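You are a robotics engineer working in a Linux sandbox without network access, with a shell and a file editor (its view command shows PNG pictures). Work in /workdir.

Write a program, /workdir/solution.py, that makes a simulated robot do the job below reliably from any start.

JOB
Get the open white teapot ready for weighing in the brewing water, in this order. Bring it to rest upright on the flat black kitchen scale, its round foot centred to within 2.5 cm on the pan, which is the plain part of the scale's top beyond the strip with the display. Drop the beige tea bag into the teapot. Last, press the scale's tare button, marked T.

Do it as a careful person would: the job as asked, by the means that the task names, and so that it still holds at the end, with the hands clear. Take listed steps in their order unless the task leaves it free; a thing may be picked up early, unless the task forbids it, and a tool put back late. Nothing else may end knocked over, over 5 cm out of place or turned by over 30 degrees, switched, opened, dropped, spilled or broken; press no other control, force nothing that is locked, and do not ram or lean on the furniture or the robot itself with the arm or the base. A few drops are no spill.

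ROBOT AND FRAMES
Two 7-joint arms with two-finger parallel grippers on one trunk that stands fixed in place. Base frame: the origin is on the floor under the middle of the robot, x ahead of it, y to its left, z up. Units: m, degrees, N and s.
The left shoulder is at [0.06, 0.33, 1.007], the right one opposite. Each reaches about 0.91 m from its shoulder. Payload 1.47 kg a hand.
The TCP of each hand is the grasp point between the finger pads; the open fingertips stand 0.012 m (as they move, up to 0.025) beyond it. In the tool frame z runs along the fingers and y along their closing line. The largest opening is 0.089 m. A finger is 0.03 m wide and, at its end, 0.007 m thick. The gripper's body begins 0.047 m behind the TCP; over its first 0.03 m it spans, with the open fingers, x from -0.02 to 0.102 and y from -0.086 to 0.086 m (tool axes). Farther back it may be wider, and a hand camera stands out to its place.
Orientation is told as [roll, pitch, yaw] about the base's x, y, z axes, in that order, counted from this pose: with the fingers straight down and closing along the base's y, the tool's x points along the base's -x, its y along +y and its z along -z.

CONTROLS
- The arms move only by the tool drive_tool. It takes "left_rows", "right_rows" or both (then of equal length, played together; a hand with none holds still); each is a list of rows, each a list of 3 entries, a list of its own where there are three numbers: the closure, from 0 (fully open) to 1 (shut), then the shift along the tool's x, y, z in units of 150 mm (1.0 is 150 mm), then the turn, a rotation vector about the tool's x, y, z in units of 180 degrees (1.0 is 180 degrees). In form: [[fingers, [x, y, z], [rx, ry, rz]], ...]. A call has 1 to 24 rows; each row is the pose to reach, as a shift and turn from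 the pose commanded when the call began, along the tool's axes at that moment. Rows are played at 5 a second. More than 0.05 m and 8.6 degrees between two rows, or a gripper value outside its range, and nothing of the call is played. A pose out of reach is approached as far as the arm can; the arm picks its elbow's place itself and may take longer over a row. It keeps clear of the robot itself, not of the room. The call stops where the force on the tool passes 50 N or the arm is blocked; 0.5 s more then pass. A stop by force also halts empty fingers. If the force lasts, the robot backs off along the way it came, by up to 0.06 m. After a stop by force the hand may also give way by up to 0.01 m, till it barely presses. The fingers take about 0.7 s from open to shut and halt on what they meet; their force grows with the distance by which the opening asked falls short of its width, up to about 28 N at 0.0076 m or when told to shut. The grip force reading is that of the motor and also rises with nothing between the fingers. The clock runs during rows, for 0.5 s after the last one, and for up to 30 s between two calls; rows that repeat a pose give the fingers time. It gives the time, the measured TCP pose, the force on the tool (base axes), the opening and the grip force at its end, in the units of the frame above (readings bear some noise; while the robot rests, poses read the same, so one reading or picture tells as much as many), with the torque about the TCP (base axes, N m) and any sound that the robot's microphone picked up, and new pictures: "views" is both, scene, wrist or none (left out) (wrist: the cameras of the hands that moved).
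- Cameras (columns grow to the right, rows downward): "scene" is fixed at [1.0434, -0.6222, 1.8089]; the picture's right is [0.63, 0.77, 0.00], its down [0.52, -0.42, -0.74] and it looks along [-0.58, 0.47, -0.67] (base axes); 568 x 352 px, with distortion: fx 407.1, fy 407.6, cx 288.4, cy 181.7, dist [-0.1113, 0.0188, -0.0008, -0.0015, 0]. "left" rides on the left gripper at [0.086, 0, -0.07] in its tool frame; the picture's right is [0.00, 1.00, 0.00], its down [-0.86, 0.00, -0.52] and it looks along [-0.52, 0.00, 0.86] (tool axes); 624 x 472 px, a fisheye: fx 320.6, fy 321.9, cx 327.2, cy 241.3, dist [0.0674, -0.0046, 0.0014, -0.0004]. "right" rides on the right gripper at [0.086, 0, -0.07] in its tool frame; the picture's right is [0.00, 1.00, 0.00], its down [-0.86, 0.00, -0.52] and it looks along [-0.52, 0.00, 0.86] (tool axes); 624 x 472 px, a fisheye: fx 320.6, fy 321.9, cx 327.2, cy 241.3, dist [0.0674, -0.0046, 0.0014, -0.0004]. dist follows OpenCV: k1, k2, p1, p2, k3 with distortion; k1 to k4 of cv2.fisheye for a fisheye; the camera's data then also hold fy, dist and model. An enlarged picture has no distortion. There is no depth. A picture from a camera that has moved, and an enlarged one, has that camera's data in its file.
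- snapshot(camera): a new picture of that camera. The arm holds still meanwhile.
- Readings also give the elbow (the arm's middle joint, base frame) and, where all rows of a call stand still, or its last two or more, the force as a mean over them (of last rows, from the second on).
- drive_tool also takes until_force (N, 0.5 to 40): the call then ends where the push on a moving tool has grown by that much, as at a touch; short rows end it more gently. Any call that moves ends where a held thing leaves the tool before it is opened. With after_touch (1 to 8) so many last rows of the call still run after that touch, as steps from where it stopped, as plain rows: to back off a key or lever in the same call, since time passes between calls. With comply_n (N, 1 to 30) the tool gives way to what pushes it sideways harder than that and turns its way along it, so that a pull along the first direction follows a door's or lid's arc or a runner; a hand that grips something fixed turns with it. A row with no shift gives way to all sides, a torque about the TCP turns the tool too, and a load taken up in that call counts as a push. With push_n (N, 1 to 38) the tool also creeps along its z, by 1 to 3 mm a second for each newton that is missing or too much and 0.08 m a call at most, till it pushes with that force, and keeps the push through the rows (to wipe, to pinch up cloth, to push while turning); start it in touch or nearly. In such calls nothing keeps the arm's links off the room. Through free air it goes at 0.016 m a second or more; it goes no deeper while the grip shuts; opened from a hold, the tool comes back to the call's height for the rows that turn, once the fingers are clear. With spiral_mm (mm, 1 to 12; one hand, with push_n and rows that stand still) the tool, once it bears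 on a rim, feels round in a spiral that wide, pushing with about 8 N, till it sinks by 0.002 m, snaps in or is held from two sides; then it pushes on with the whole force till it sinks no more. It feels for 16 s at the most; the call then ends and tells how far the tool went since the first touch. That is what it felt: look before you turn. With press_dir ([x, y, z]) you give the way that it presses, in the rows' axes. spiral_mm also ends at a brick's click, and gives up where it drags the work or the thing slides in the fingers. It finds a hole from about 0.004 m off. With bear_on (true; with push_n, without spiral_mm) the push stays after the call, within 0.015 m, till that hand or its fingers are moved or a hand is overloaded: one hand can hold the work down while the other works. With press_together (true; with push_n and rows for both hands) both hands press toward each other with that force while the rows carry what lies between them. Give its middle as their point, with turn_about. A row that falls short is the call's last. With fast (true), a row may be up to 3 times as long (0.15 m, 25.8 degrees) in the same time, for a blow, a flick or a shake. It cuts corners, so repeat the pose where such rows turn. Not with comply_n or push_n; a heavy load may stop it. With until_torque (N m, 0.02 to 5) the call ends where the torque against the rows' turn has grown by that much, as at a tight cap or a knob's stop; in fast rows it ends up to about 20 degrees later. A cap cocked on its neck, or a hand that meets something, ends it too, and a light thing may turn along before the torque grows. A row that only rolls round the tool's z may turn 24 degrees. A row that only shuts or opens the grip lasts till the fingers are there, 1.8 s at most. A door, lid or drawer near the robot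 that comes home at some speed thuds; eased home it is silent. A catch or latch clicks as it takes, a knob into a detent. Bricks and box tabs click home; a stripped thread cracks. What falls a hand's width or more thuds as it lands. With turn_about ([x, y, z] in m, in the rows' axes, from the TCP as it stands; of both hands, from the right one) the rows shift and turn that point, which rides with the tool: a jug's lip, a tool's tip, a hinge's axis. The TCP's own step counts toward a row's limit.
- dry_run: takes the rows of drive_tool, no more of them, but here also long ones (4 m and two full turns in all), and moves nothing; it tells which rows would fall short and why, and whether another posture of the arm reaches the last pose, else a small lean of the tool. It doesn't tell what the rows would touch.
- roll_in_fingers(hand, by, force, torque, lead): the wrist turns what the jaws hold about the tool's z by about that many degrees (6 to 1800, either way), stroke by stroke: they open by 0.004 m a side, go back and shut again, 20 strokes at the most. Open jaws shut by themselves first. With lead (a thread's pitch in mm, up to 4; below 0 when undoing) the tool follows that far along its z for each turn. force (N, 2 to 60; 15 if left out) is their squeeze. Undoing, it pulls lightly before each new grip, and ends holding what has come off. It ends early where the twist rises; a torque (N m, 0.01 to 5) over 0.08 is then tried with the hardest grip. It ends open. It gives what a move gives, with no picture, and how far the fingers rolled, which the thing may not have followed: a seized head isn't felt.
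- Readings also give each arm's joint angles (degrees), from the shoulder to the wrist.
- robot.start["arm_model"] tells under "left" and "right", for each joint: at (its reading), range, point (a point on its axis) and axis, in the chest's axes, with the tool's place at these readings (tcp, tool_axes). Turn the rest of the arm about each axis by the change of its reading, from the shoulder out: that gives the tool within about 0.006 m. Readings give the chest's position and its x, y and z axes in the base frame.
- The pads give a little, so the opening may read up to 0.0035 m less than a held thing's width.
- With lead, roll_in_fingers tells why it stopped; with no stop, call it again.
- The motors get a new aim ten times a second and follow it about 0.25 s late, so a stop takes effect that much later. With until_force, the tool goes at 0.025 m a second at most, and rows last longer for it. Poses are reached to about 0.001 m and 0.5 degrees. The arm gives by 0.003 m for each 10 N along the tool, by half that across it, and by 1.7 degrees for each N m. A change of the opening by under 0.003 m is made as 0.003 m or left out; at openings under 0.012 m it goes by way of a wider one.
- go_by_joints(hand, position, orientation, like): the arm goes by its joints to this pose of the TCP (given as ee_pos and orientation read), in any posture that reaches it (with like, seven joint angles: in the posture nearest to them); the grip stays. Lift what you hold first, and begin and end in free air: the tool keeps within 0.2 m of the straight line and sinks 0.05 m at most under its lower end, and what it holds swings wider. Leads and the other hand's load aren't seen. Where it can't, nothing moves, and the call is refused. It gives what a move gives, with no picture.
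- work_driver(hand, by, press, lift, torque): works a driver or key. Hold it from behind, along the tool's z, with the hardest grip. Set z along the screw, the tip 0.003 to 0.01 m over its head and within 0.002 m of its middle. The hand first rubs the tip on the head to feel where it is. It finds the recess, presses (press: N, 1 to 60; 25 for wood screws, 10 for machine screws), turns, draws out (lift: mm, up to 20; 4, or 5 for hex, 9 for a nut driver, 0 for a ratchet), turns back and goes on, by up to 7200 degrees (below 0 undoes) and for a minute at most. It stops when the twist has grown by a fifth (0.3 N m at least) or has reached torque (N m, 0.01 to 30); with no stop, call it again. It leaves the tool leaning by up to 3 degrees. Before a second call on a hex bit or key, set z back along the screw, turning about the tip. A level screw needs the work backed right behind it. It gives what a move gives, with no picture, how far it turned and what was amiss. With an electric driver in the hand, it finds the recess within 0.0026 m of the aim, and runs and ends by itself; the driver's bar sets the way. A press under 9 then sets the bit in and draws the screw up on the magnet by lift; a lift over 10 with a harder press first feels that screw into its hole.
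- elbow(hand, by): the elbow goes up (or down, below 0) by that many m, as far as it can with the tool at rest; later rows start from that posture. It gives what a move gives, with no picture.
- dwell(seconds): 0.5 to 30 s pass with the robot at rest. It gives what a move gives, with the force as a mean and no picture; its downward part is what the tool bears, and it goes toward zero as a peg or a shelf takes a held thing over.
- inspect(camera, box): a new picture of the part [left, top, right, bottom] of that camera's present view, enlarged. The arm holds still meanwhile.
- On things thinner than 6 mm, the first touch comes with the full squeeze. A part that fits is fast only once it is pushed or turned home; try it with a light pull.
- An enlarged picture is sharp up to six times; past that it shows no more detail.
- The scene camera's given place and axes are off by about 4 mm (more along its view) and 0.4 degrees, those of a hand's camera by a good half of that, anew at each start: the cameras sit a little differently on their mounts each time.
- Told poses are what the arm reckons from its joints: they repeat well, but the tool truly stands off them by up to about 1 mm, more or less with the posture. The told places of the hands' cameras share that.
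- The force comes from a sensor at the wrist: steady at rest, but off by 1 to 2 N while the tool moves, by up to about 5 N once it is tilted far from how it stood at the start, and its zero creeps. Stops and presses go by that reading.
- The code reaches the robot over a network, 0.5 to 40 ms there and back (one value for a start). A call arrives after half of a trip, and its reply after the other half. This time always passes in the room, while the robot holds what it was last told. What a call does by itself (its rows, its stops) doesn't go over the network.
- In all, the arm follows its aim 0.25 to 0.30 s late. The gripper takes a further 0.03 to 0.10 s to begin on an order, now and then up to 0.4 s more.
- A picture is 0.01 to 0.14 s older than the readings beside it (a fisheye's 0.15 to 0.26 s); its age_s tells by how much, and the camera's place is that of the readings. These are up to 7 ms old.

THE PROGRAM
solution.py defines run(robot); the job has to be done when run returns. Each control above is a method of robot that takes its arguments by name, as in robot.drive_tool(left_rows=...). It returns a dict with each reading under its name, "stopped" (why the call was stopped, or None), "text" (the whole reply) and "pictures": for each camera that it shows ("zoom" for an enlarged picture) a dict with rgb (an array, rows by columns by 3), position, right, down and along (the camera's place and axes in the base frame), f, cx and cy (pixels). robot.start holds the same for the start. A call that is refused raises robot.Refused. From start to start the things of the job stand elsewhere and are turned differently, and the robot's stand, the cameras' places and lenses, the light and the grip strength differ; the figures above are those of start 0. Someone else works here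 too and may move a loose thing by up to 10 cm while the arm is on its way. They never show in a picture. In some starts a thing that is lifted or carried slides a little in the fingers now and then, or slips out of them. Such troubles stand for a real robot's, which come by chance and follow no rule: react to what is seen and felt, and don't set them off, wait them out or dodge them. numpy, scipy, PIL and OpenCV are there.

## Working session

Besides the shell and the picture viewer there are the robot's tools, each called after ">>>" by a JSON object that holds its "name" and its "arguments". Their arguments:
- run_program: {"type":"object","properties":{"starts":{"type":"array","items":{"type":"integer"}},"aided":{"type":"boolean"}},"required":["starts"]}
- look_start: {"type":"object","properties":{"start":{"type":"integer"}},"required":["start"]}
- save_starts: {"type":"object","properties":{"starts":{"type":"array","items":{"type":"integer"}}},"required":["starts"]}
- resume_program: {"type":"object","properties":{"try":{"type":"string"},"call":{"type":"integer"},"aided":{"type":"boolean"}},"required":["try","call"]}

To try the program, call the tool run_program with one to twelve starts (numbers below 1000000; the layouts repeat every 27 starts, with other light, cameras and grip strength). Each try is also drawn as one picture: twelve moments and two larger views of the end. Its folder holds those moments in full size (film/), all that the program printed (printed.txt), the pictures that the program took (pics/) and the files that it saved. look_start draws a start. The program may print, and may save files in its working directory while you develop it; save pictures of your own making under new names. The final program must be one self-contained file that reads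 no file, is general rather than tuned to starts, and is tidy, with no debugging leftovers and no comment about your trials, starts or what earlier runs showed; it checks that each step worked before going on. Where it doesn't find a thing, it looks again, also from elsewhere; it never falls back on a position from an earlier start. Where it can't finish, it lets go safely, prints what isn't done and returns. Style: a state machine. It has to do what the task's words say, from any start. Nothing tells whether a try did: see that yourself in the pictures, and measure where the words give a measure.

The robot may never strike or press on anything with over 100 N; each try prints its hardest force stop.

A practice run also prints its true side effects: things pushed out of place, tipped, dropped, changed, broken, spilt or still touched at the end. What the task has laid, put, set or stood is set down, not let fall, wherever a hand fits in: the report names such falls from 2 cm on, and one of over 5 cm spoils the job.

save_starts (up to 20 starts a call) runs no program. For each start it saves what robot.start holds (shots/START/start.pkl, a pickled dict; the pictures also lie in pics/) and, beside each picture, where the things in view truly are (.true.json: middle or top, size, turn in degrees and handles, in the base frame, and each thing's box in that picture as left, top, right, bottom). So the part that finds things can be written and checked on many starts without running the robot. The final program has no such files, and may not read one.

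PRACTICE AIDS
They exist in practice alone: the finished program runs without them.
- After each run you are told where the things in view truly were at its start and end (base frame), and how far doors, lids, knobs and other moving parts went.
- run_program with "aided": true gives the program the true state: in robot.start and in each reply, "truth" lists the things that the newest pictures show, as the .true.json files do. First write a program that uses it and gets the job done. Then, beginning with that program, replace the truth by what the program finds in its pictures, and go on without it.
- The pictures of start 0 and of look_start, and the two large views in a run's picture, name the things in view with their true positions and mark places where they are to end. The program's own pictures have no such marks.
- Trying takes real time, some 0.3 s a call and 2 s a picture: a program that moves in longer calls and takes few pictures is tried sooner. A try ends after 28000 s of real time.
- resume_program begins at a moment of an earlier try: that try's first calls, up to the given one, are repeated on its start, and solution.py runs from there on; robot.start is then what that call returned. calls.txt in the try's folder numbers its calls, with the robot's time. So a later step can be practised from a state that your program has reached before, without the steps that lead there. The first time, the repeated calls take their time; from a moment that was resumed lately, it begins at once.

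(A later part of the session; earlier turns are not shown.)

```bash
cd /workdir && ls && cat build.sh && wc -l src/* && cat src/g_job*
```

```text
__pycache__
build.sh
dev
mont.py
pics
runs
shots
solution.py
src
start0
summ.py
#!/bin/bash
# build.sh dev [extra] | final
cd /workdir
if [ "$1" = final ]; then cat src/[a-g]_*.py | grep -v "^ *DEBUG\[" > solution.py
else (cat src/[a-g]_*.py; echo "DEBUG = {}"; cat dev/trace.py $2) > solution.py; fi
python -m py_compile solution.py && wc -l solution.py
  103 src/a_head.py
  156 src/b_view.py
  113 src/c_pot.py
  156 src/d_scale.py
  116 src/f_arm.py
  528 src/g_job.py
 1172 total


# ---------------------------------------------------------------- the job

WORKTOP_GUESSES = (0.90, 0.95, 0.85)
LOOKOUT_X, LOOKOUT_Z = 0.50, 1.20
LOOKOUT_Y = {"left": 0.24, "right": -0.15}
OTHER_LOOKOUTS = ((-0.06, 0.10, 0.0, 0.0, 50.0), (0.0, -0.04, 0.04, 10.0, 55.0), (-0.04, 0.14, 0.05, -25.0, 55.0))
POT_REACH = 0.77
CARRY_GAP = 0.014
CENTRED, CENTRED_AT_WORST = 0.012, 0.020
RIM_OPENING = 0.023
BAG_PLAY, BAG_SQUEEZE = 0.020, 0.0095
TRIES = {"survey": 12, "reach_for_pot": 14, "reach_for_bag": 10, "free_bag": 4, "press_tare": 4, "recover": 6}


def rim_pose(pot, azimuth, tilt):
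    """The tool's pose with the far side of the rim between its fingers, one over the other.

    At a tilt of 45 degrees the pads lie flat on the pot's shoulder and carry it level.
    """
    axes = pot.lean @ aim(azimuth, tilt) @ turn("z", 90)
    return pot.foot + pot.lean @ (0.041 * heading(azimuth) + 0.112 * UP) - 0.003 * axes[:, 2], axes


class Job:
    """The state machine. Each state is a method that returns the next state, or None at the end."""

    def __init__(self, robot):
        self.arms = [Arm(robot, "right"), Arm(robot, "left")]
        self.arm = self.arms[1]
        self.scale = self.pot = self.bag = self.origin = self.goal = None
        self.wood, self.snags = {}, []
        self.holding = None
        self.azimuth = self.empty_lift = 0.0
        self.placings = 0
        self.pot_placed = self.bag_dropped = self.tared = False

    def run(self):
        state, visits = self.unfold, Counter()
        while state:
            name = state.__name__
            visits[name] += 1
            try:
                if visits[name] > TRIES.get(name, 20):
                    raise Stuck(f"too many tries at {name}")
                state = state()
            except Stuck as reason:
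                print(f"Giving up: {reason}.")
                state = None
            except Exception as trouble:
                print(f"Trouble in {name}: {trouble}")
                state = self.recover
        self.finish()

    # ---- helpers

    def other(self, arm):
        return self.arms[1 - self.arms.index(arm)]

    def nearest(self, point):
        return min(self.arms, key=lambda arm: apart(arm.shoulder, point))

    def lookout(self, arm, ahead=0.0, out=0.0, up=0.0, swing=0.0, tilt=45.0):
        """A pose in front of the worktop from which the hand's camera overlooks it."""
        return (np.array([LOOKOUT_X + ahead, LOOKOUT_Y[arm.name] + out * arm.side, LOOKOUT_Z + up]),
                aim((-8 - swing) * arm.side, tilt))

    def withdraw(self, arm, *offsets):
        """Takes an empty hand up, clear of the things, and to a lookout."""
        if self.scale:
            arm.rise(self.scale.worktop + 0.2)
        arm.move(*self.lookout(arm, *offsets), FULL_OPENING)

    def make_way(self, arm):
        """Puts a hand out to its side, with its camera still on the work."""
        self.withdraw(arm, -0.08, 0.16, -0.03, 24.0, 62.0)

    def search(self, what, find, first):
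        """Looks with each hand, from one lookout after another, till find sees its thing."""
        for offsets in ((), *OTHER_LOOKOUTS):
            for arm in (first, self.other(first)):
                self.withdraw(arm, *offsets)
                view = arm.look()
                found = find(arm, view, np.array([view.eye[0] + 0.2, view.eye[1], 0.0]))
                if found:
                    return found
        raise Stuck(f"the {what} is nowhere to be seen")

    def note_scale(self, view, half=0.12):
        """Brings the scale's place up to date from a picture. True if the picture shows it."""
        scale = find_scale(view, self.scale.pan, half, self.pot)
        if scale:
            self.scale = scale
        return scale is not None

    def scale_moved(self, view):
        """Takes a passing sight of the scale into account only if it has plainly been moved."""
        scale = fit_scale(view, [self.scale], self.pot) or find_scale(view, self.scale.pan, 0.12, self.pot)
        moved = scale is not None and apart(scale.pan, self.scale.pan) > 0.02
        self.scale = scale if moved else self.scale
        return moved

    def wood_seen_by(self, arm, view):
        if arm.name not in self.wood:
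            self.wood[arm.name] = wood_colour(view, self.scale)
        return self.wood[arm.name]

    def pot_offset(self):
        return apart(self.pot.foot, self.scale.pan)

    def room(self, point, axes, opening):
        """How far a hand with its fingertips at a point stays off the pot and the scale's sides."""
        points = hand_points(by_fingertips(point, axes, opening), axes, opening)
        low = points[points[:, 2] < self.scale.pan[2] - 0.003]
        return min([self.pot.distance(points), *map(self.scale.clearance, low)])

    def press_pose(self):
        """The arm and tool axes that leave most room to the pot at the button, and that room."""
        button, options = self.scale.at(BUTTON), []
        for arm in self.arms:
            for swing in (8, -10, 25, -25):
                axes = aim(arm.toward(button) - swing * arm.side, 45)
                room = self.room(button, axes, 0.0)
                if apart(arm.shoulder, button) < POT_REACH + 0.04:
                    options.append((min(room, 0.02) - 1e-4 * abs(swing - 8), arm, axes, room))
        if not options:
            raise Stuck("the tare button is out of reach")
        return max(options, key=lambda option: option[0])[1:]

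    def pot_stands_well(self):
        """Upright in the pan's middle, with room for a finger at the button."""
        limit = CENTRED if self.placings < 3 and not self.bag_dropped else CENTRED_AT_WORST
        on_pan = abs(self.pot.foot[2] - self.scale.pan[2]) < 0.009
        return on_pan and self.pot.tilt < 6 and self.pot_offset() < limit and self.press_pose()[2] > 0.004

    def inspect_pot(self, arm):
        """Looks at the pot and the scale from above. The picture, or None if one of them is missing."""
        azimuth = arm.toward(self.pot.foot)
        arm.rise(self.scale.worktop + 0.2)
        arm.move(self.pot.foot - 0.045 * heading(azimuth) + 0.23 * UP, aim(azimuth, 45), FULL_OPENING)
        view = arm.look()
        pot = find_pot(view, self.pot.foot, 0.13)
        if pot is None:
            return None
        self.pot = pot
        return view if self.note_scale(view) else None

    # ---- states: finding the things

    def unfold(self):
        for arm in self.arms:
            arm.unfold(*self.lookout(arm))
        return self.survey

    def survey(self):
        def scale_in(arm, view, around):
            heights = [self.scale.worktop] if self.scale else WORKTOP_GUESSES
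            for height in heights:
                pot = find_pot(view, around + height * UP, 0.4)
                scale = find_scale(view, around + (height + SCALE_HEIGHT) * UP, 0.35, pot, 0.001 if self.scale else 0.03)
                if scale:
                    return scale
            return None

        for arm in self.arms:
            self.withdraw(arm)
        self.scale = self.search("scale", scale_in, self.arms[1])
        self.pot = self.search("teapot", lambda arm, view, around: find_pot(view, around + self.scale.worktop * UP, 0.4),
                               self.nearest(self.pot.foot) if self.pot else self.arms[0])
        return self.check_pot if self.pot_offset() < CENTRED_AT_WORST else self.reach_for_pot

    # ---- states: the teapot

    def plan_carry(self):
        """The hand nearest to the scale takes the pot there; beyond its reach the other brings it closer."""
        arm = self.nearest(self.scale.pan)
        if apart(arm.shoulder, self.pot.foot) < POT_REACH + (0.01 if arm is self.arm else 0.0):
            return arm, self.scale.pan
        if apart(self.other(arm).shoulder, self.pot.foot) > POT_REACH + 0.07:
            raise Stuck("the teapot is out of reach")
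        corners = self.scale.at(rectangle(SCALE_SIZE, SCALE_MIDDLE, 0.0, 1)).reshape(-1, 3)
        beside = arm.side * ((arm.side * corners[:, 1]).min() - 0.105)
        return self.other(arm), np.array([corners[:, 0].min() + 0.055, beside, self.scale.worktop])

    def carry_azimuths(self, arm, goal):
        """The fingers' azimuths at the pot and at the goal: along the arm, turning the pot little."""
        here, there = arm.toward(self.pot.foot), arm.toward(goal)
        here += np.clip((there - here) / 2, -10, 10)
        return here, there + np.clip(here - there, -10, 10)

    def reach_for_pot(self):
        """Brings the fingers over the rim, looking again at each stop till the pot stays put."""
        self.pot_placed = self.tared = False
        arm, self.goal = self.plan_carry()
        self.arm = arm
        self.make_way(self.other(arm))
        arm.rise(self.pot.foot[2] + 0.2)
        close = missed = False
        for _ in range(7):
            self.azimuth = self.carry_azimuths(arm, self.goal)[0]
            tcp, axes = rim_pose(self.pot, self.azimuth, 35)
            arm.move(tcp - (0.06 if close else 0.15) * axes[:, 2], axes, RIM_OPENING)
            view = arm.look()
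            pot = find_pot(view, self.pot.foot, 0.15)
            if pot is None:
                if not close or missed:
                    return self.grip_pot if close else self.survey
                close, missed = False, True
                continue
            moved = np.linalg.norm(pot.foot - self.pot.foot)
            self.pot = Pot(pot.foot, UP if pot.tilt < 5 else pot.axis, self.pot.yaw if close else pot.yaw)
            if self.scale_moved(view) or self.plan_carry()[0] is not arm:
                return self.reach_for_pot
            if close and moved < 0.006:
                return self.grip_pot
            close, missed = moved < 0.02, missed and moved < 0.006
            if not close:
                arm.rise(pot.foot[2] + 0.2)
        return self.survey

    def grip_pot(self):
        arm, pot = self.arm, self.pot
        self.empty_lift, self.origin = arm.lift, pot.foot
        tcp, axes = rim_pose(pot, self.azimuth, 35)
        arm.move(tcp - 0.055 * axes[:, 2], axes)
        if arm.move(tcp, step=0.01, until_force=4) and np.linalg.norm(arm.tcp - tcp) > 0.004:
            arm.back_off(0.06, step=0.01)
            return self.reach_for_pot
        self.holding = "pot"
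        arm.move(*rim_pose(pot, self.azimuth, 40), 0.014, swing=2)
        arm.move(*rim_pose(pot, self.azimuth, 45), 0.0, swing=2, hold=3)
        if not 0.003 < arm.width < 0.011:
            self.release_pot()
            return self.reach_for_pot
        return self.carry_pot

    def bears_pot(self):
        return self.arm.width > 0.003 and self.empty_lift - self.arm.lift > 0.45 * POT_WEIGHT

    def held_pot(self):
        """Checks by width and weight that the pot hangs in the hand, and sees how it hangs."""
        view = self.arm.look()
        if not self.bears_pot():
            raise Trouble("the teapot doesn't hang in the fingers")
        seen = fit_pot(view, self.pot.at(BALL_HEIGHT), 0.1)
        if seen and np.linalg.norm(seen.foot - self.pot.foot) < 0.04:
            self.pot = Pot(seen.foot, seen.axis, self.pot.yaw)

    def carry_to(self, foot, swing=0.0, level=False, **how):
        """Moves the held pot's foot to a place, turning it about the vertical or setting it level."""
        arm, pot = self.arm, self.pot
        change = turn("z", swing) @ (pot.lean.T if level else np.eye(3))
        before = arm.tcp, arm.axes
        try:
            return arm.move(foot + change @ (arm.tcp - pot.foot), change @ arm.axes, swing=3, **how)
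        finally:
            change = arm.axes @ before[1].T
            self.pot = Pot(arm.tcp + change @ (pot.foot - before[0]), change @ pot.axis,
                           pot.yaw + bearing(change[:, 0]))

    def hover(self, point, floor):
        """The foot's place over a point with its lowest edge a small gap above a floor."""
        return np.array([point[0], point[1], floor + CARRY_GAP + 0.04 * np.sin(np.radians(self.pot.tilt))])

    def carry_pot(self):
        """Carries the pot just above what is under it, so that a slip does no harm."""
        arm, onto_scale = self.arm, self.arm is self.nearest(self.scale.pan)
        near_scale = self.scale.clearance(self.pot.foot) < 0.075
        floor = self.scale.pan[2] if near_scale else self.scale.worktop
        self.carry_to(self.hover(self.pot.foot, floor), level=True, step=0.005)
        self.held_pot()
        if onto_scale and not near_scale:
            path = np.linspace(self.pot.foot, self.scale.pan, 40)
            edge = next(point for point in path if self.scale.clearance(point) < 0.075)
            self.carry_to(self.hover(edge, floor), step=0.02)
            self.held_pot()
            floor = self.scale.pan[2]
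        self.carry_to(self.hover(self.pot.foot, floor), level=self.pot.tilt > 4, step=0.006)
        swing = self.goal_swing() if onto_scale else self.carry_azimuths(arm, self.goal)[1] - self.azimuth
        self.carry_to(self.hover(self.goal, floor), swing, step=0.02)
        if onto_scale and self.scale_moved(self.other(arm).look()):
            self.goal = self.scale.pan
            self.carry_to(self.hover(self.goal, floor), step=0.02)
        self.held_pot()
        self.carry_to(self.hover(self.goal, floor), level=self.pot.tilt > 4, step=0.006)
        self.set_pot_down()
        self.placings += onto_scale
        return self.check_pot if onto_scale else self.reach_for_pot

    def goal_swing(self):
        """The least turn of the pot that suits the arm and keeps handle and spout off the button."""
        there = self.arm.toward(self.goal)
        button = bearing(self.scale.at(BUTTON) - self.scale.pan)

        def cost(swing):
            crowding = max(0.0, 25 - abs(wrap(self.pot.yaw + swing - button, 180.0)))
            strain = max(0.0, abs(self.azimuth + swing - there) - 10)
            return 3 * crowding + strain * (1 + strain / 20) + 0.1 * abs(swing)

        return float(min(np.arange(-60, 61), key=cost))

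    def set_pot_down(self):
        """Lowers the pot till its weight is taken over, then lets go."""
        depth = self.pot.foot[2] - self.scale.worktop + 0.012
        if not self.carry_to(self.pot.foot - depth * UP, step=0.003, until_force=5):
            print("No touch felt under the teapot.")
        self.release_pot()

    def release_pot(self):
        """Opens while steepening the fingers, which keeps the knuckles off the rim, and draws them out."""
        arm = self.arm
        for opening, steepen in ((0.014, 4), (0.020, 5)):
            arm.move(axes=arm.axes @ turn("x", -steepen), opening=opening, swing=1.5, hold=1)
        self.holding = None
        arm.back_off(0.06, step=0.01)
        arm.back_off(0.04)

    def check_pot(self):
        self.arm = self.nearest(self.scale.pan)
        self.make_way(self.other(self.arm))
        view = self.inspect_pot(self.arm)
        if view is None:
            return self.survey
        self.bag_dropped = bag_inside(view, self.pot)
        self.pot_placed = self.pot_stands_well()
        if not self.pot_placed:
            return self.reach_for_pot
        return self.press_tare if self.bag_dropped else self.seek_bag

    # ---- states: the tea bag

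    def bag_in(self, arm, view, around, half):
        """The bag near a point, on the worktop or on the scale."""
        for floor in (self.scale.worktop, self.scale.pan[2]):
            bag = find_bag(view, self.wood_seen_by(arm, view), np.r_[around[:2], floor + BAG_HEIGHT], half, self.pot)
            if bag and (self.scale.clearance(bag.middle) < 0) == (floor > self.scale.worktop):
                return bag
        return None

    def seek_bag(self):
        self.bag = self.search("tea bag", lambda arm, view, around: self.bag_in(arm, view, around, 0.35), self.arm)
        return self.reach_for_bag

    def bag_grip(self):
        """Tool axes along the arm that leave the hand room at the bag, the bag's width there, and that room."""
        options = []
        for quarter, tilt in itertools.product(range(4), (40, 55, 30)):
            azimuth, width = self.bag.yaw + 90 * quarter, BAG_SIZE[1 - quarter % 2]
            swing, axes = abs(wrap(azimuth - self.arm.toward(self.bag.middle))), aim(azimuth, tilt)
            room = self.room(self.bag.middle - BAG_HEIGHT * UP, axes, width + BAG_PLAY)
            if swing < 75:
                options.append((min(room, 0.012) - 1e-4 * (swing + abs(tilt - 40)), axes, width, room))
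        return max(options, key=lambda option: option[0])[1:]

    def reach_for_bag(self):
        """Brings the open fingers over the bag, looking again at each stop till it stays put."""
        arm = self.arm = self.nearest(self.bag.middle)
        self.make_way(self.other(arm))
        close = missed = False
        for _ in range(7):
            axes, width, room = self.bag_grip()
            if close and (room < 0.002 or any(apart(snag, self.bag.middle) < 0.008 for snag in self.snags)):
                return self.free_bag
            if close:
                arm.move(by_fingertips(self.bag.middle, axes, width) - 0.065 * axes[:, 2], axes, width + BAG_PLAY)
            else:
                arm.move(self.bag.middle + [-0.14, 0.0, 0.24], aim(0, 40), FULL_OPENING)
            bag = self.bag_in(arm, arm.look(), self.bag.middle, 0.13)
            if bag is None:
                if not close or missed:
                    return self.grip_bag if close else self.seek_bag
                close, missed = False, True
                continue
            moved, turned = apart(bag.middle, self.bag.middle), abs(wrap(bag.yaw - self.bag.yaw, 180.0))
            self.bag = bag
            if close and moved < 0.008 and turned < 10:
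                return self.grip_bag
            close, missed = moved < 0.02, missed and moved < 0.008
        return self.seek_bag

    def free_bag(self):
        """Draws a bag that is hemmed in with a fingertip: off the scale's side, then toward its front."""
        arm, (ahead, left, _) = self.arm, self.scale.local(self.bag.middle)
        side = np.sign(left)
        spot = self.bag.middle + 0.008 * side * heading(self.scale.yaw + 90)
        poses = [aim(arm.toward(spot) + swing, tilt) for tilt in (40, 55) for swing in (0, -20, 20, -45, 45, -70, 70)]
        axes = max(poses, key=lambda pose: min(self.room(spot, pose, 0.0), 0.008))
        if self.room(spot, axes, 0.0) < 0:
            raise Stuck("the tea bag lies where no finger reaches it")
        touch = by_fingertips(spot, axes, 0.0)
        arm.move(touch - 0.08 * axes[:, 2], axes, 0.0)
        arm.move(touch + 0.006 * UP, step=0.01, until_force=3)
        arm.move(touch - 0.012 * UP, step=0.002, until_force=2)
        start = arm.tcp
        for x, y in ((ahead, max(abs(left), SCALE_SIZE[1] / 2 + 0.04)), (BUTTON[0] + 0.03, SCALE_SIZE[1] / 2 + 0.08)):
            if arm.move(start + (self.scale.at([x, side * y, 0.0]) - self.bag.middle) * [1, 1, 0], until_force=7):
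                break
        arm.move(arm.tcp + 0.02 * UP)
        arm.back_off(0.06)
        return self.check_pot

    def holds_bag(self, view):
        """In doubt the bag counts as held: it shows between the fingers, or else nowhere below."""
        arm = self.arm
        return (bag_between(view, self.wood[arm.name], arm.tcp, arm.axes, arm.width)
                or self.bag_in(arm, view, self.bag.middle, 0.2) is None)

    def grip_bag(self):
        """Feels for the surface beside the bag and pinches it lightly; a full squeeze would tear it."""
        arm = self.arm
        axes, width, _ = self.bag_grip()
        under = by_fingertips(self.bag.middle - BAG_HEIGHT * UP, axes, width + BAG_PLAY)
        arm.move(under + 0.025 * UP, axes, width + BAG_PLAY, step=0.015)
        if not arm.move(under - 0.01 * UP, step=0.003, until_force=3) or arm.tcp[2] > under[2] + 0.0045 + 0.001 * len(self.snags):
            self.snags.append(self.bag.middle)
            arm.back_off(0.06)
            return self.reach_for_bag
        pinch = width - BAG_SQUEEZE
        grown = finger_length(pinch) - finger_length(arm.opening)
        arm.move(arm.tcp + 0.0015 * UP - grown * axes[:, 2])
        arm.move(opening=pinch, hold=3)
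        self.holding = "bag"
        arm.move(arm.tcp + 0.01 * UP, step=0.01)
        arm.back_off(0.05, step=0.02)
        return self.drop_bag if self.holds_bag(arm.look()) else self.lost_bag

    def drop_bag(self):
        arm = self.arm
        azimuth = arm.toward(self.pot.foot)
        axes = aim(azimuth, 45)
        arm.move([arm.tcp[0], arm.tcp[1], self.pot.foot[2] + 0.17], axes, step=0.03)
        view = arm.look()
        if not self.holds_bag(view):
            return self.lost_bag
        pot = find_pot(view, self.pot.foot, 0.13)
        if pot and apart(pot.foot, self.pot.foot) > 0.015:
            raise Trouble("the teapot has been moved")
        mouth = by_fingertips(self.pot.foot + (MOUTH_HEIGHT + 0.006) * UP, axes, arm.opening)
        arm.move(mouth + 0.03 * UP, step=0.03)
        arm.move(mouth, step=0.01, until_force=4)
        arm.move(opening=arm.opening + BAG_SQUEEZE + BAG_PLAY / 2, hold=4)
        self.holding = None
        arm.back_off(0.04)
        return self.check_pot

    def lost_bag(self):
        print("The tea bag isn't in the fingers.")
        self.holding = None
        return self.check_pot

    # ---- states: the tare button

    def read_scale(self, arm, axes):
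        """Looks at the button and the display from close by. Whether a weight shows, or None."""
        button = self.scale.at(BUTTON)
        arm.move(by_fingertips(button, axes, 0.0) - 0.10 * axes[:, 2] + 0.05 * UP, axes, FULL_OPENING)
        arm.rest(1.5)
        view = arm.look()
        pot = find_pot(view, self.pot.foot, 0.13)
        if pot is None or apart(pot.foot, self.pot.foot) > 0.008 or not self.note_scale(view, 0.02):
            raise Trouble("the teapot and the scale aren't where they were")
        return shows_weight(view, self.scale, pot)

    def press_tare(self):
        arm, axes, _ = self.press_pose()
        self.arm = arm
        self.make_way(self.other(arm))
        self.read_scale(arm, axes)
        top = by_fingertips(self.scale.at(BUTTON), axes, 0.0)
        arm.move(top - 0.015 * axes[:, 2] + 0.03 * UP, opening=0.0, hold=3)
        arm.move(top + 0.008 * UP, step=0.015, hold=1)
        arm.move(top - 0.014 * UP, step=0.002, until_force=8)
        clicked = "click" in arm.reply["text"]
        arm.move(top - 0.015 * axes[:, 2] + 0.03 * UP, step=0.015)
        weight = self.read_scale(arm, axes)
        self.tared = clicked if weight is None else not weight
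        return None if self.tared else self.press_tare

    # ---- states: trouble and the end

    def put_bag_down(self):
        arm = self.arm
        if self.holds_bag(arm.look()):
            axes, width, _ = self.bag_grip()
            under = by_fingertips(self.bag.middle - BAG_HEIGHT * UP, axes, arm.opening)
            arm.move(under - 0.1 * axes[:, 2], axes)
            arm.move(under + 0.02 * UP)
            arm.move(under, step=0.003, until_force=3)
            arm.move(opening=width + BAG_PLAY, hold=3)
            arm.back_off(0.06)
        self.holding = None

    def let_go(self):
        """Sets down what a hand still holds, but not on the scale's edge."""
        arm = self.arm
        arm.rest()
        if self.holding == "bag":
            self.put_bag_down()
        elif self.holding == "pot" and self.bears_pot():
            if abs(self.scale.clearance(self.pot.foot)) < 0.05:
                self.carry_to(np.r_[self.origin[:2], self.pot.foot[2]], step=0.01)
            self.set_pot_down()
        elif self.holding == "pot":
            self.release_pot()
        else:
            arm.back_off(0.03, step=0.01)

    def recover(self):
        self.let_go()
        return self.survey

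    def finish(self):
        try:
            if not self.tared:
                self.let_go()
            for arm in (self.arm, self.other(self.arm)):
                self.withdraw(arm)
        except Exception as trouble:
            print(f"The hands could not be withdrawn: {trouble}")
        steps = {"teapot centred on the scale": self.pot_placed, "tea bag in the teapot": self.bag_dropped,
                 "tare pressed": self.tared}
        missing = [step for step, done in steps.items() if not done]
        print("Not done: " + "; ".join(missing) if missing else "Done: " + "; ".join(steps))


def run(robot):
    Job(robot).run()
```

```bash
cd /workdir && cat src/a_head* src/f_arm*
```

```text
"""Teapot onto the kitchen scale, tea bag into the teapot, then tare.

A state machine (Job) drives two arms (Arm) by what the wrist cameras show (View).
Things are found by matching their known shapes to a picture; all lengths are in m.
"""
import itertools
from collections import Counter
from dataclasses import dataclass

import cv2
import numpy as np
from scipy.ndimage import map_coordinates
from scipy.optimize import least_squares
from scipy.spatial.transform import Rotation

# Teapot: a ball with a round mouth. Heights count from its foot.
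BALL_RADIUS, BALL_HEIGHT = 0.0705, 0.062
MOUTH_RADIUS, MOUTH_HEIGHT = 0.0386, 0.1153
# Handle and spout, as (radius, height), are alike enough to be treated as one pair of limbs.
LIMB = np.array([[0.082, 0.095], [0.095, 0.094], [0.106, 0.088], [0.112, 0.078]])
LIMB_HULL = np.array([[0.06, 0.02], [0.095, 0.035], [0.115, 0.06], [0.125, 0.115], [0.06, 0.1]])
POT_WEIGHT = 6.2

# Scale: places on its top, from the pan's middle, away from the display and to the left.
SCALE_SIZE, SCALE_MIDDLE, SCALE_HEIGHT = (0.2185, 0.168), (-0.018, 0.0), 0.018
DISPLAY_SIZE, DISPLAY_MIDDLE = (0.026, 0.062), (-0.103, 0.0)
BUTTON = (-0.104, -0.0555, 0.003)

BAG_SIZE, BAG_HEIGHT = (0.0542, 0.0435), 0.008

FULL_OPENING = 0.0888
UP = np.array([0.0, 0.0, 1.0])


# ---------------------------------------------------------------- geometry

def unit(v):
    return v / np.linalg.norm(v, axis=-1, keepdims=True)


def wrap(angle, period=360.0):
    return (angle + period / 2) % period - period / 2


def heading(azimuth):
    a = np.radians(azimuth)
    return np.stack([np.cos(a), np.sin(a), 0 * a], -1)


def bearing(v):
    return float(np.degrees(np.arctan2(v[1], v[0])))


def apart(a, b):
    """Level distance between two points."""
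    return float(np.hypot(a[0] - b[0], a[1] - b[1]))


def turn(axis, angle):
    return Rotation.from_euler(axis, angle, degrees=True).as_matrix()


def aim(azimuth, tilt):
    """Tool axes with the fingers leaning from straight down toward an azimuth, the camera on top."""
    return turn("z", azimuth) @ turn("y", -tilt) @ np.diag([1.0, -1.0, -1.0])


def finger_length(opening):
    """How far the fingertips stand beyond the TCP."""
    return float(np.interp(opening, [0.0, 0.03, 0.06, FULL_OPENING], [0.025, 0.024, 0.020, 0.012]))


def strokes(start, end, count):
    """A line cut into short strokes, as (count, 2, 3)."""
    points = np.linspace(start, end, count + 1)
    return np.stack([points[:-1], points[1:]], 1)


def circle(centre, axis, radius, count):
    """Strokes anticlockwise round an axis; centre and axis may be arrays of them."""
    u = unit(np.cross(axis, [0.0, 1.0, 0.001]))
    v = np.cross(axis, u)
    a = (np.arange(count)[:, None] + [-0.1, 0.1])[..., None] * 2 * np.pi / count
    centre, u, v, radius = (np.asarray(q)[..., None, None, :] for q in (centre, u, v, radius))
    return centre + radius * (np.cos(a) * u + np.sin(a) * v)


def rectangle(size, middle, corner, count):
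    """Strokes anticlockwise round a level rectangle, without its corners, as (4, count, 2, 3)."""
    sides = []
    for k in range(4):
        out, along = heading(90.0 * k), heading(90.0 * k + 90)
        mid = np.array([*middle, 0.0]) + out * size[k % 2] / 2
        half = along * (size[1 - k % 2] / 2 - corner)
        sides.append(strokes(mid - half, mid + half, count))
    return np.array(sides)


def silhouette(top, eye, depth):
    """The outline of a low box from the strokes round its top: sides that face the eye reach down."""
    outward = np.cross(top[:, 1] - top[:, 0], UP)
    facing = ((eye - top[:, 0]) * outward).sum(-1) > 0
    return top - (facing * depth)[:, None, None] * UP


# ---------------------------------------------------------------- the arms

class Trouble(Exception):
    """A move ended otherwise than planned."""


class Stuck(Exception):
    """The job can't go on."""


def hand_points(tcp, axes, opening):
    """Points on the fingers and the gripper's body, to judge the room round a pose."""
    tip, pad = finger_length(opening), opening / 2
    fingers = [(x, side * (pad + out), tip - back) for x in (-0.015, 0.015) for side in (1, -1)
               for out, back in ((0.007, 0.0), (0.009, 0.02), (0.016, 0.04), (0.028, 0.06))]
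    body = itertools.product((-0.025, 0.02), (-0.07, -0.035, 0, 0.035, 0.07), (-0.047, -0.08, -0.12))
    camera = itertools.product((0.06, 0.102), (-0.03, 0, 0.03), (-0.047, -0.08))
    return tcp + np.array([*fingers, *body, *camera]) @ axes.T


def by_fingertips(point, axes, opening):
    """The TCP that puts the lower corners of the leaning fingertips at a point."""
    return point - axes @ [-0.015, 0.0, finger_length(opening)]


class Arm:
    """One arm with its gripper and wrist camera."""

    REST_AXES = np.diag([-1.0, 1.0, -1.0])

    def __init__(self, robot, name):
        self.robot, self.name = robot, name
        self.side = 1 if name == "left" else -1
        self.shoulder = np.array(robot.start["chest position"]) + [0.06, 0.33 * self.side, 0.0]
        self.opening = FULL_OPENING
        self.camera_shift = None
        self.reply = robot.start
        self.sync()

    def reading(self, what):
        return self.reply[f"{self.name}_{what}"]

    @property
    def width(self):
        return self.reading("gripper_width")

    @property
    def lift(self):
        """The upward force on the tool."""
        return self.reading("contact_force")[2]

    def sync(self):
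        self.tcp = np.array(self.reading("ee_pos"), float)
        self.axes = turn("xyz", self.reading("orientation")) @ self.REST_AXES

    def toward(self, point):
        return bearing(point - self.shoulder)

    def move(self, tcp=None, axes=None, opening=None, step=0.04, swing=7.0, hold=0, until_force=None):
        """Goes straight to a pose, step m and swing degrees a row. True if a touch ended it early."""
        tcp = self.tcp if tcp is None else np.array(tcp, float)
        axes = self.axes if axes is None else axes
        self.opening = self.opening if opening is None else opening
        limit = {} if until_force is None else {"until_force": until_force}
        while True:
            shift = (tcp - self.tcp) @ self.axes
            twist = Rotation.from_matrix(self.axes.T @ axes).as_rotvec()
            needed = max(1, int(np.ceil(max(np.linalg.norm(shift) / step, np.degrees(np.linalg.norm(twist)) / swing))))
            count = min(needed, 24 - hold)
            shares = [k / needed for k in range(1, count + 1)] + [1.0] * (hold if count == needed else 0)
            closure = float(np.clip(1 - self.opening / FULL_OPENING, 0, 1))
            rows = [[closure, (k * shift / 0.15).tolist(), (k * twist / np.pi).tolist()] for k in shares]
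            self.reply = self.robot.drive_tool(**{f"{self.name}_rows": rows}, views="none", **limit)
            self.tcp = self.tcp + self.axes @ shift * shares[-1]
            self.axes = self.axes @ Rotation.from_rotvec(twist * shares[-1]).as_matrix()
            stop = self.reply["stopped"]
            if stop or "out of reach" in self.reply["text"]:
                self.sync()
                if stop and until_force and "as much as was asked" in self.reply["text"]:
                    return True
                if stop or np.linalg.norm(self.tcp - tcp) > 0.005:
                    raise Trouble(f"the {self.name} arm stopped short: {stop or 'out of reach'}")
                return False
            if count == needed:
                return False

    def back_off(self, distance, **how):
        self.move(self.tcp - distance * self.axes[:, 2], **how)

    def rise(self, height):
        if self.tcp[2] < height:
            self.move([self.tcp[0], self.tcp[1], height])

    def unfold(self, tcp, axes):
        """Goes to a pose by the joints, into a posture with room to roll the wrist either way."""
        angles = Rotation.from_matrix(axes @ self.REST_AXES).as_euler("xyz", degrees=True)
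        posture = [-12.0 * self.side, -20.0, 0.0, 110.0, 0.0, 55.0, -5.0 * self.side]
        self.reply = self.robot.go_by_joints(hand=self.name, position=[float(v) for v in tcp],
                                             orientation=angles.tolist(), like=posture)
        self.sync()

    def rest(self, seconds=0.6):
        self.reply = self.robot.dwell(seconds=seconds)
        self.sync()

    def look(self):
        """A picture taken at rest, with the hand masked out."""
        self.rest()
        picture = self.robot.snapshot(camera=self.name)["pictures"][self.name]
        if self.camera_shift is None and self.width > FULL_OPENING - 0.002:
            self.camera_shift = camera_error(View(picture), self.tcp, self.axes, self.width)
        view = View(picture, 0.0 if self.camera_shift is None else self.axes @ self.camera_shift)
        view.hidden |= gripper_pixels(view, self.tcp, self.axes, self.width)
        return view
```

```bash
cd /workdir && cat runs/020_start0/full.txt | cut -c1-220 | head -150; cat dev/mkhook.py dev/faults.py
```

```text
[0 0] fault ('potout', 0.03)
[2 6.4] STATE survey
[7 9.7]     camera_error [-0.0005  0.0026 -0.0018] 
[7 9.7]     find_pot pot [ 0.7116 -0.0699  0.9094] tilt 1.5 yaw 2 [0.9 1. ]
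[7 9.7]     fit_scale scale [0.7766 0.1307 0.926 ] yaw -1.8 [2.57 1.  ]
[7 9.7]     find_scale scale [0.7766 0.1307 0.926 ] yaw -1.8 [2.57 1.  ]
[10 14.0]     camera_error [ 0.0009 -0.0035 -0.0004] 
[10 14.0]     find_pot pot [ 0.716  -0.0731  0.9086] tilt 0.6 yaw 0 [0.92 1.  ]
[10 14.0] STATE reach_for_pot
[14 20.7]     find_pot pot [ 0.7162 -0.0718  0.9097] tilt 0.6 yaw 0 [0.93 1.  ]
[14 20.7]     fit_scale scale [0.7787 0.1323 0.9262] yaw -2.5 [2.57 1.  ]
[17 23.2]     find_pot pot [ 0.7152 -0.0713  0.9098] tilt 0.6 yaw -4 [0.82 0.91]
[17 23.2]     fit_scale None [2.57 0.08]
[17 23.2]     find_scale None 
[17 23.2] STATE grip_pot
[21 30.7] STATE carry_pot
[24 33.7]     held_pot pot [ 0.7107 -0.0675  0.9242] tilt 2.3 yaw 0 lift -6.1 w 0.0060 [0.93 1.  ]
[27 36.8]     held_pot pot [ 0.7264 -0.0216  0.9224] tilt 2.2 yaw 0 lift -5.7 w 0.0060 [0.93 1.  ]
[32 44.8] Trouble in carry_pot: injected: it left the tool
[32 44.8] STATE recover
[37 51.5] STATE survey
[42 58.5]     find_pot pot [0.755  0.0207 0.9219] tilt 15.6 yaw 6 [0.88 1.  ]
[42 58.5]     fit_scale scale [0.7769 0.1311 0.9258] yaw -1.6 [2.59 1.  ]
[42 58.5]     find_scale scale [0.7769 0.1311 0.9258] yaw -1.6 [2.59 1.  ]
[45 62.5]     find_pot pot [0.7544 0.0208 0.9226] tilt 15.6 yaw 6 [0.85 1.  ]
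[45 62.5] STATE reach_for_pot
[47 68.4] Trouble in reach_for_pot: the left arm stopped short: out of reach
[47 68.4] STATE recover
[49 71.0] STATE survey
[54 78.0]     find_pot pot [0.7549 0.0208 0.9217] tilt 15.7 yaw 8 [0.9 1. ]
[54 78.0]     fit_scale scale [0.7766 0.1311 0.9256] yaw -1.5 [2.55 0.98]
[54 78.0]     find_scale scale [0.7766 0.1311 0.9256] yaw -1.5 [2.55 0.98]
[57 82.0]     find_pot pot [0.7553 0.0202 0.9215] tilt 15.5 yaw 6 [0.83 1.  ]
[57 82.0] STATE reach_for_pot
[59 87.9] Trouble in reach_for_pot: the left arm stopped short: out of reach
[59 87.9] STATE recover
[61 90.2] STATE survey
[66 97.2]     find_pot pot [0.7551 0.0208 0.9219] tilt 15.6 yaw 6 [0.88 1.  ]
[66 97.2]     fit_scale scale [0.777  0.1311 0.9255] yaw -1.6 [2.51 1.  ]
[66 97.2]     find_scale scale [0.777  0.1311 0.9255] yaw -1.6 [2.51 1.  ]
[69 101.3]     find_pot pot [0.755  0.0206 0.9221] tilt 15.5 yaw 6 [0.88 1.  ]
[69 101.3] STATE reach_for_pot
[71 107.5] Trouble in reach_for_pot: the left arm stopped short: out of reach
[71 107.5] STATE recover
[73 110.2] STATE survey
[78 118.1]     find_pot pot [0.7552 0.0209 0.922 ] tilt 15.8 yaw 8 [0.9 1. ]
[78 118.1]     fit_scale scale [0.7771 0.1309 0.9255] yaw -1.6 [2.53 1.  ]
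[78 118.1]     find_scale scale [0.7771 0.1309 0.9255] yaw -1.6 [2.53 1.  ]
[81 122.2]     find_pot pot [0.7545 0.0202 0.922 ] tilt 15.5 yaw 6 [0.83 1.  ]
[81 122.2] STATE reach_for_pot
[83 128.9] Trouble in reach_for_pot: the left arm stopped short: out of reach
[83 128.9] STATE recover
[85 131.2] STATE survey
[90 138.4]     find_pot pot [0.7551 0.0204 0.9219] tilt 15.6 yaw 6 [0.88 1.  ]
[90 138.4]     fit_scale scale [0.7771 0.131  0.9254] yaw -1.4 [2.51 1.  ]
[90 138.4]     find_scale scale [0.7771 0.131  0.9254] yaw -1.4 [2.51 1.  ]
[93 142.4]     find_pot pot [0.7547 0.0206 0.922 ] tilt 15.5 yaw 6 [0.88 1.  ]
[93 142.4] STATE reach_for_pot
[95 149.0] Trouble in reach_for_pot: the left arm stopped short: out of reach
[95 149.0] STATE recover
[97 151.6] STATE survey
[102 160.3]     find_pot pot [0.7552 0.0203 0.9212] tilt 15.7 yaw 8 [0.85 1.  ]
[102 160.3]     fit_scale scale [0.7767 0.1309 0.9252] yaw -1.5 [2.6 1. ]
[102 160.3]     find_scale scale [0.7767 0.1309 0.9252] yaw -1.5 [2.6 1. ]
[105 164.3]     find_pot pot [0.7543 0.0211 0.9221] tilt 15.7 yaw 6 [0.88 1.  ]
[105 164.3] STATE reach_for_pot
[107 171.0] Trouble in reach_for_pot: the left arm stopped short: out of reach
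[107 171.0] Giving up: too many tries at recover.
[111 179.3] Not done: teapot centred on the scale; tea bag in the teapot; tare pressed
import sys,pickle
plan=eval(sys.argv[1])
keys={}
for s,f in plan.items():
    st=pickle.load(open(f'/workdir/shots/{s}/start.pkl','rb')); keys[(tuple(st['left_ee_pos']),tuple(st['right_ee_pos']),tuple(st['left_joint angles']))]=f
assert len(keys)==len(plan)
open('/workdir/dev/hook.py','w').write('FAULTS=%r\n'%keys+open('/workdir/dev/faults.py').read())
def HOOK(L):
    st=L.start; fault=FAULTS.get((tuple(st['left_ee_pos']),tuple(st['right_ee_pos']),tuple(st['left_joint angles'])))
    print('fault',fault)
    if not fault: return
    kind=fault[0]; done=[]; J={}
    oi=Job.__init__
    def init(self,r): oi(self,r); J['j']=self
    Job.__init__=init
    om=Arm.move
    def mv(self,tcp=None,axes=None,opening=None,**k):
        j=J['j']
        if done or tcp is None: return om(self,tcp,axes,opening,**k)
        tcp=np.array(tcp,float)
        if kind in('potout','potslide') and j.holding=='pot' and apart(tcp,self.tcp)>0.03:
            for u in np.linspace(0.05,1,60):
                if j.scale.clearance(j.pot.foot+u*(tcp-self.tcp))<fault[1]:
                    done.append(1); keep=self.opening
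                    om(self,self.tcp+u*(tcp-self.tcp),None,None,**k)
                    if kind=='potslide':
                        om(self,opening=fault[2],hold=3); om(self,opening=keep,hold=3)
                        return om(self,tcp,axes,opening,**k)
                    om(self,opening=0.018,hold=3); t0=self.tcp
                    om(self,self.tcp-0.03*self.axes[:,2],step=0.01); om(self,opening=0.0,hold=3)
                    raise Trouble('injected: it left the tool')
        if kind=='bag' and j.holding=='bag':
            J['n']=J.get('n',0)+1
            if J['n']==fault[1]:
                done.append(1); keep=self.opening
                om(self,self.tcp+fault[2]*(tcp-self.tcp),None,None,**k)
                om(self,opening=keep+0.018,hold=3); om(self,opening=keep,hold=1)
                if len(fault)>3: raise Trouble('injected: it left the tool')
        if kind=='bagtrouble' and j.holding=='bag':
            J['n']=J.get('n',0)+1
            if J['n']==fault[1]:
                done.append(1); om(self,self.tcp+fault[2]*(tcp-self.tcp),None,None,**k); raise Trouble('injected')
        if kind=='pottrouble' and j.holding=='pot' and apart(tcp,self.tcp)>0.03:
            for u in np.linspace(0.05,1,60):
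                if j.scale.clearance(j.pot.foot+u*(tcp-self.tcp))<fault[1]:
                    done.append(1); om(self,self.tcp+u*(tcp-self.tcp),None,None,**k); raise Trouble('injected')
        return om(self,tcp,axes,opening,**k)
    Arm.move=mv
```

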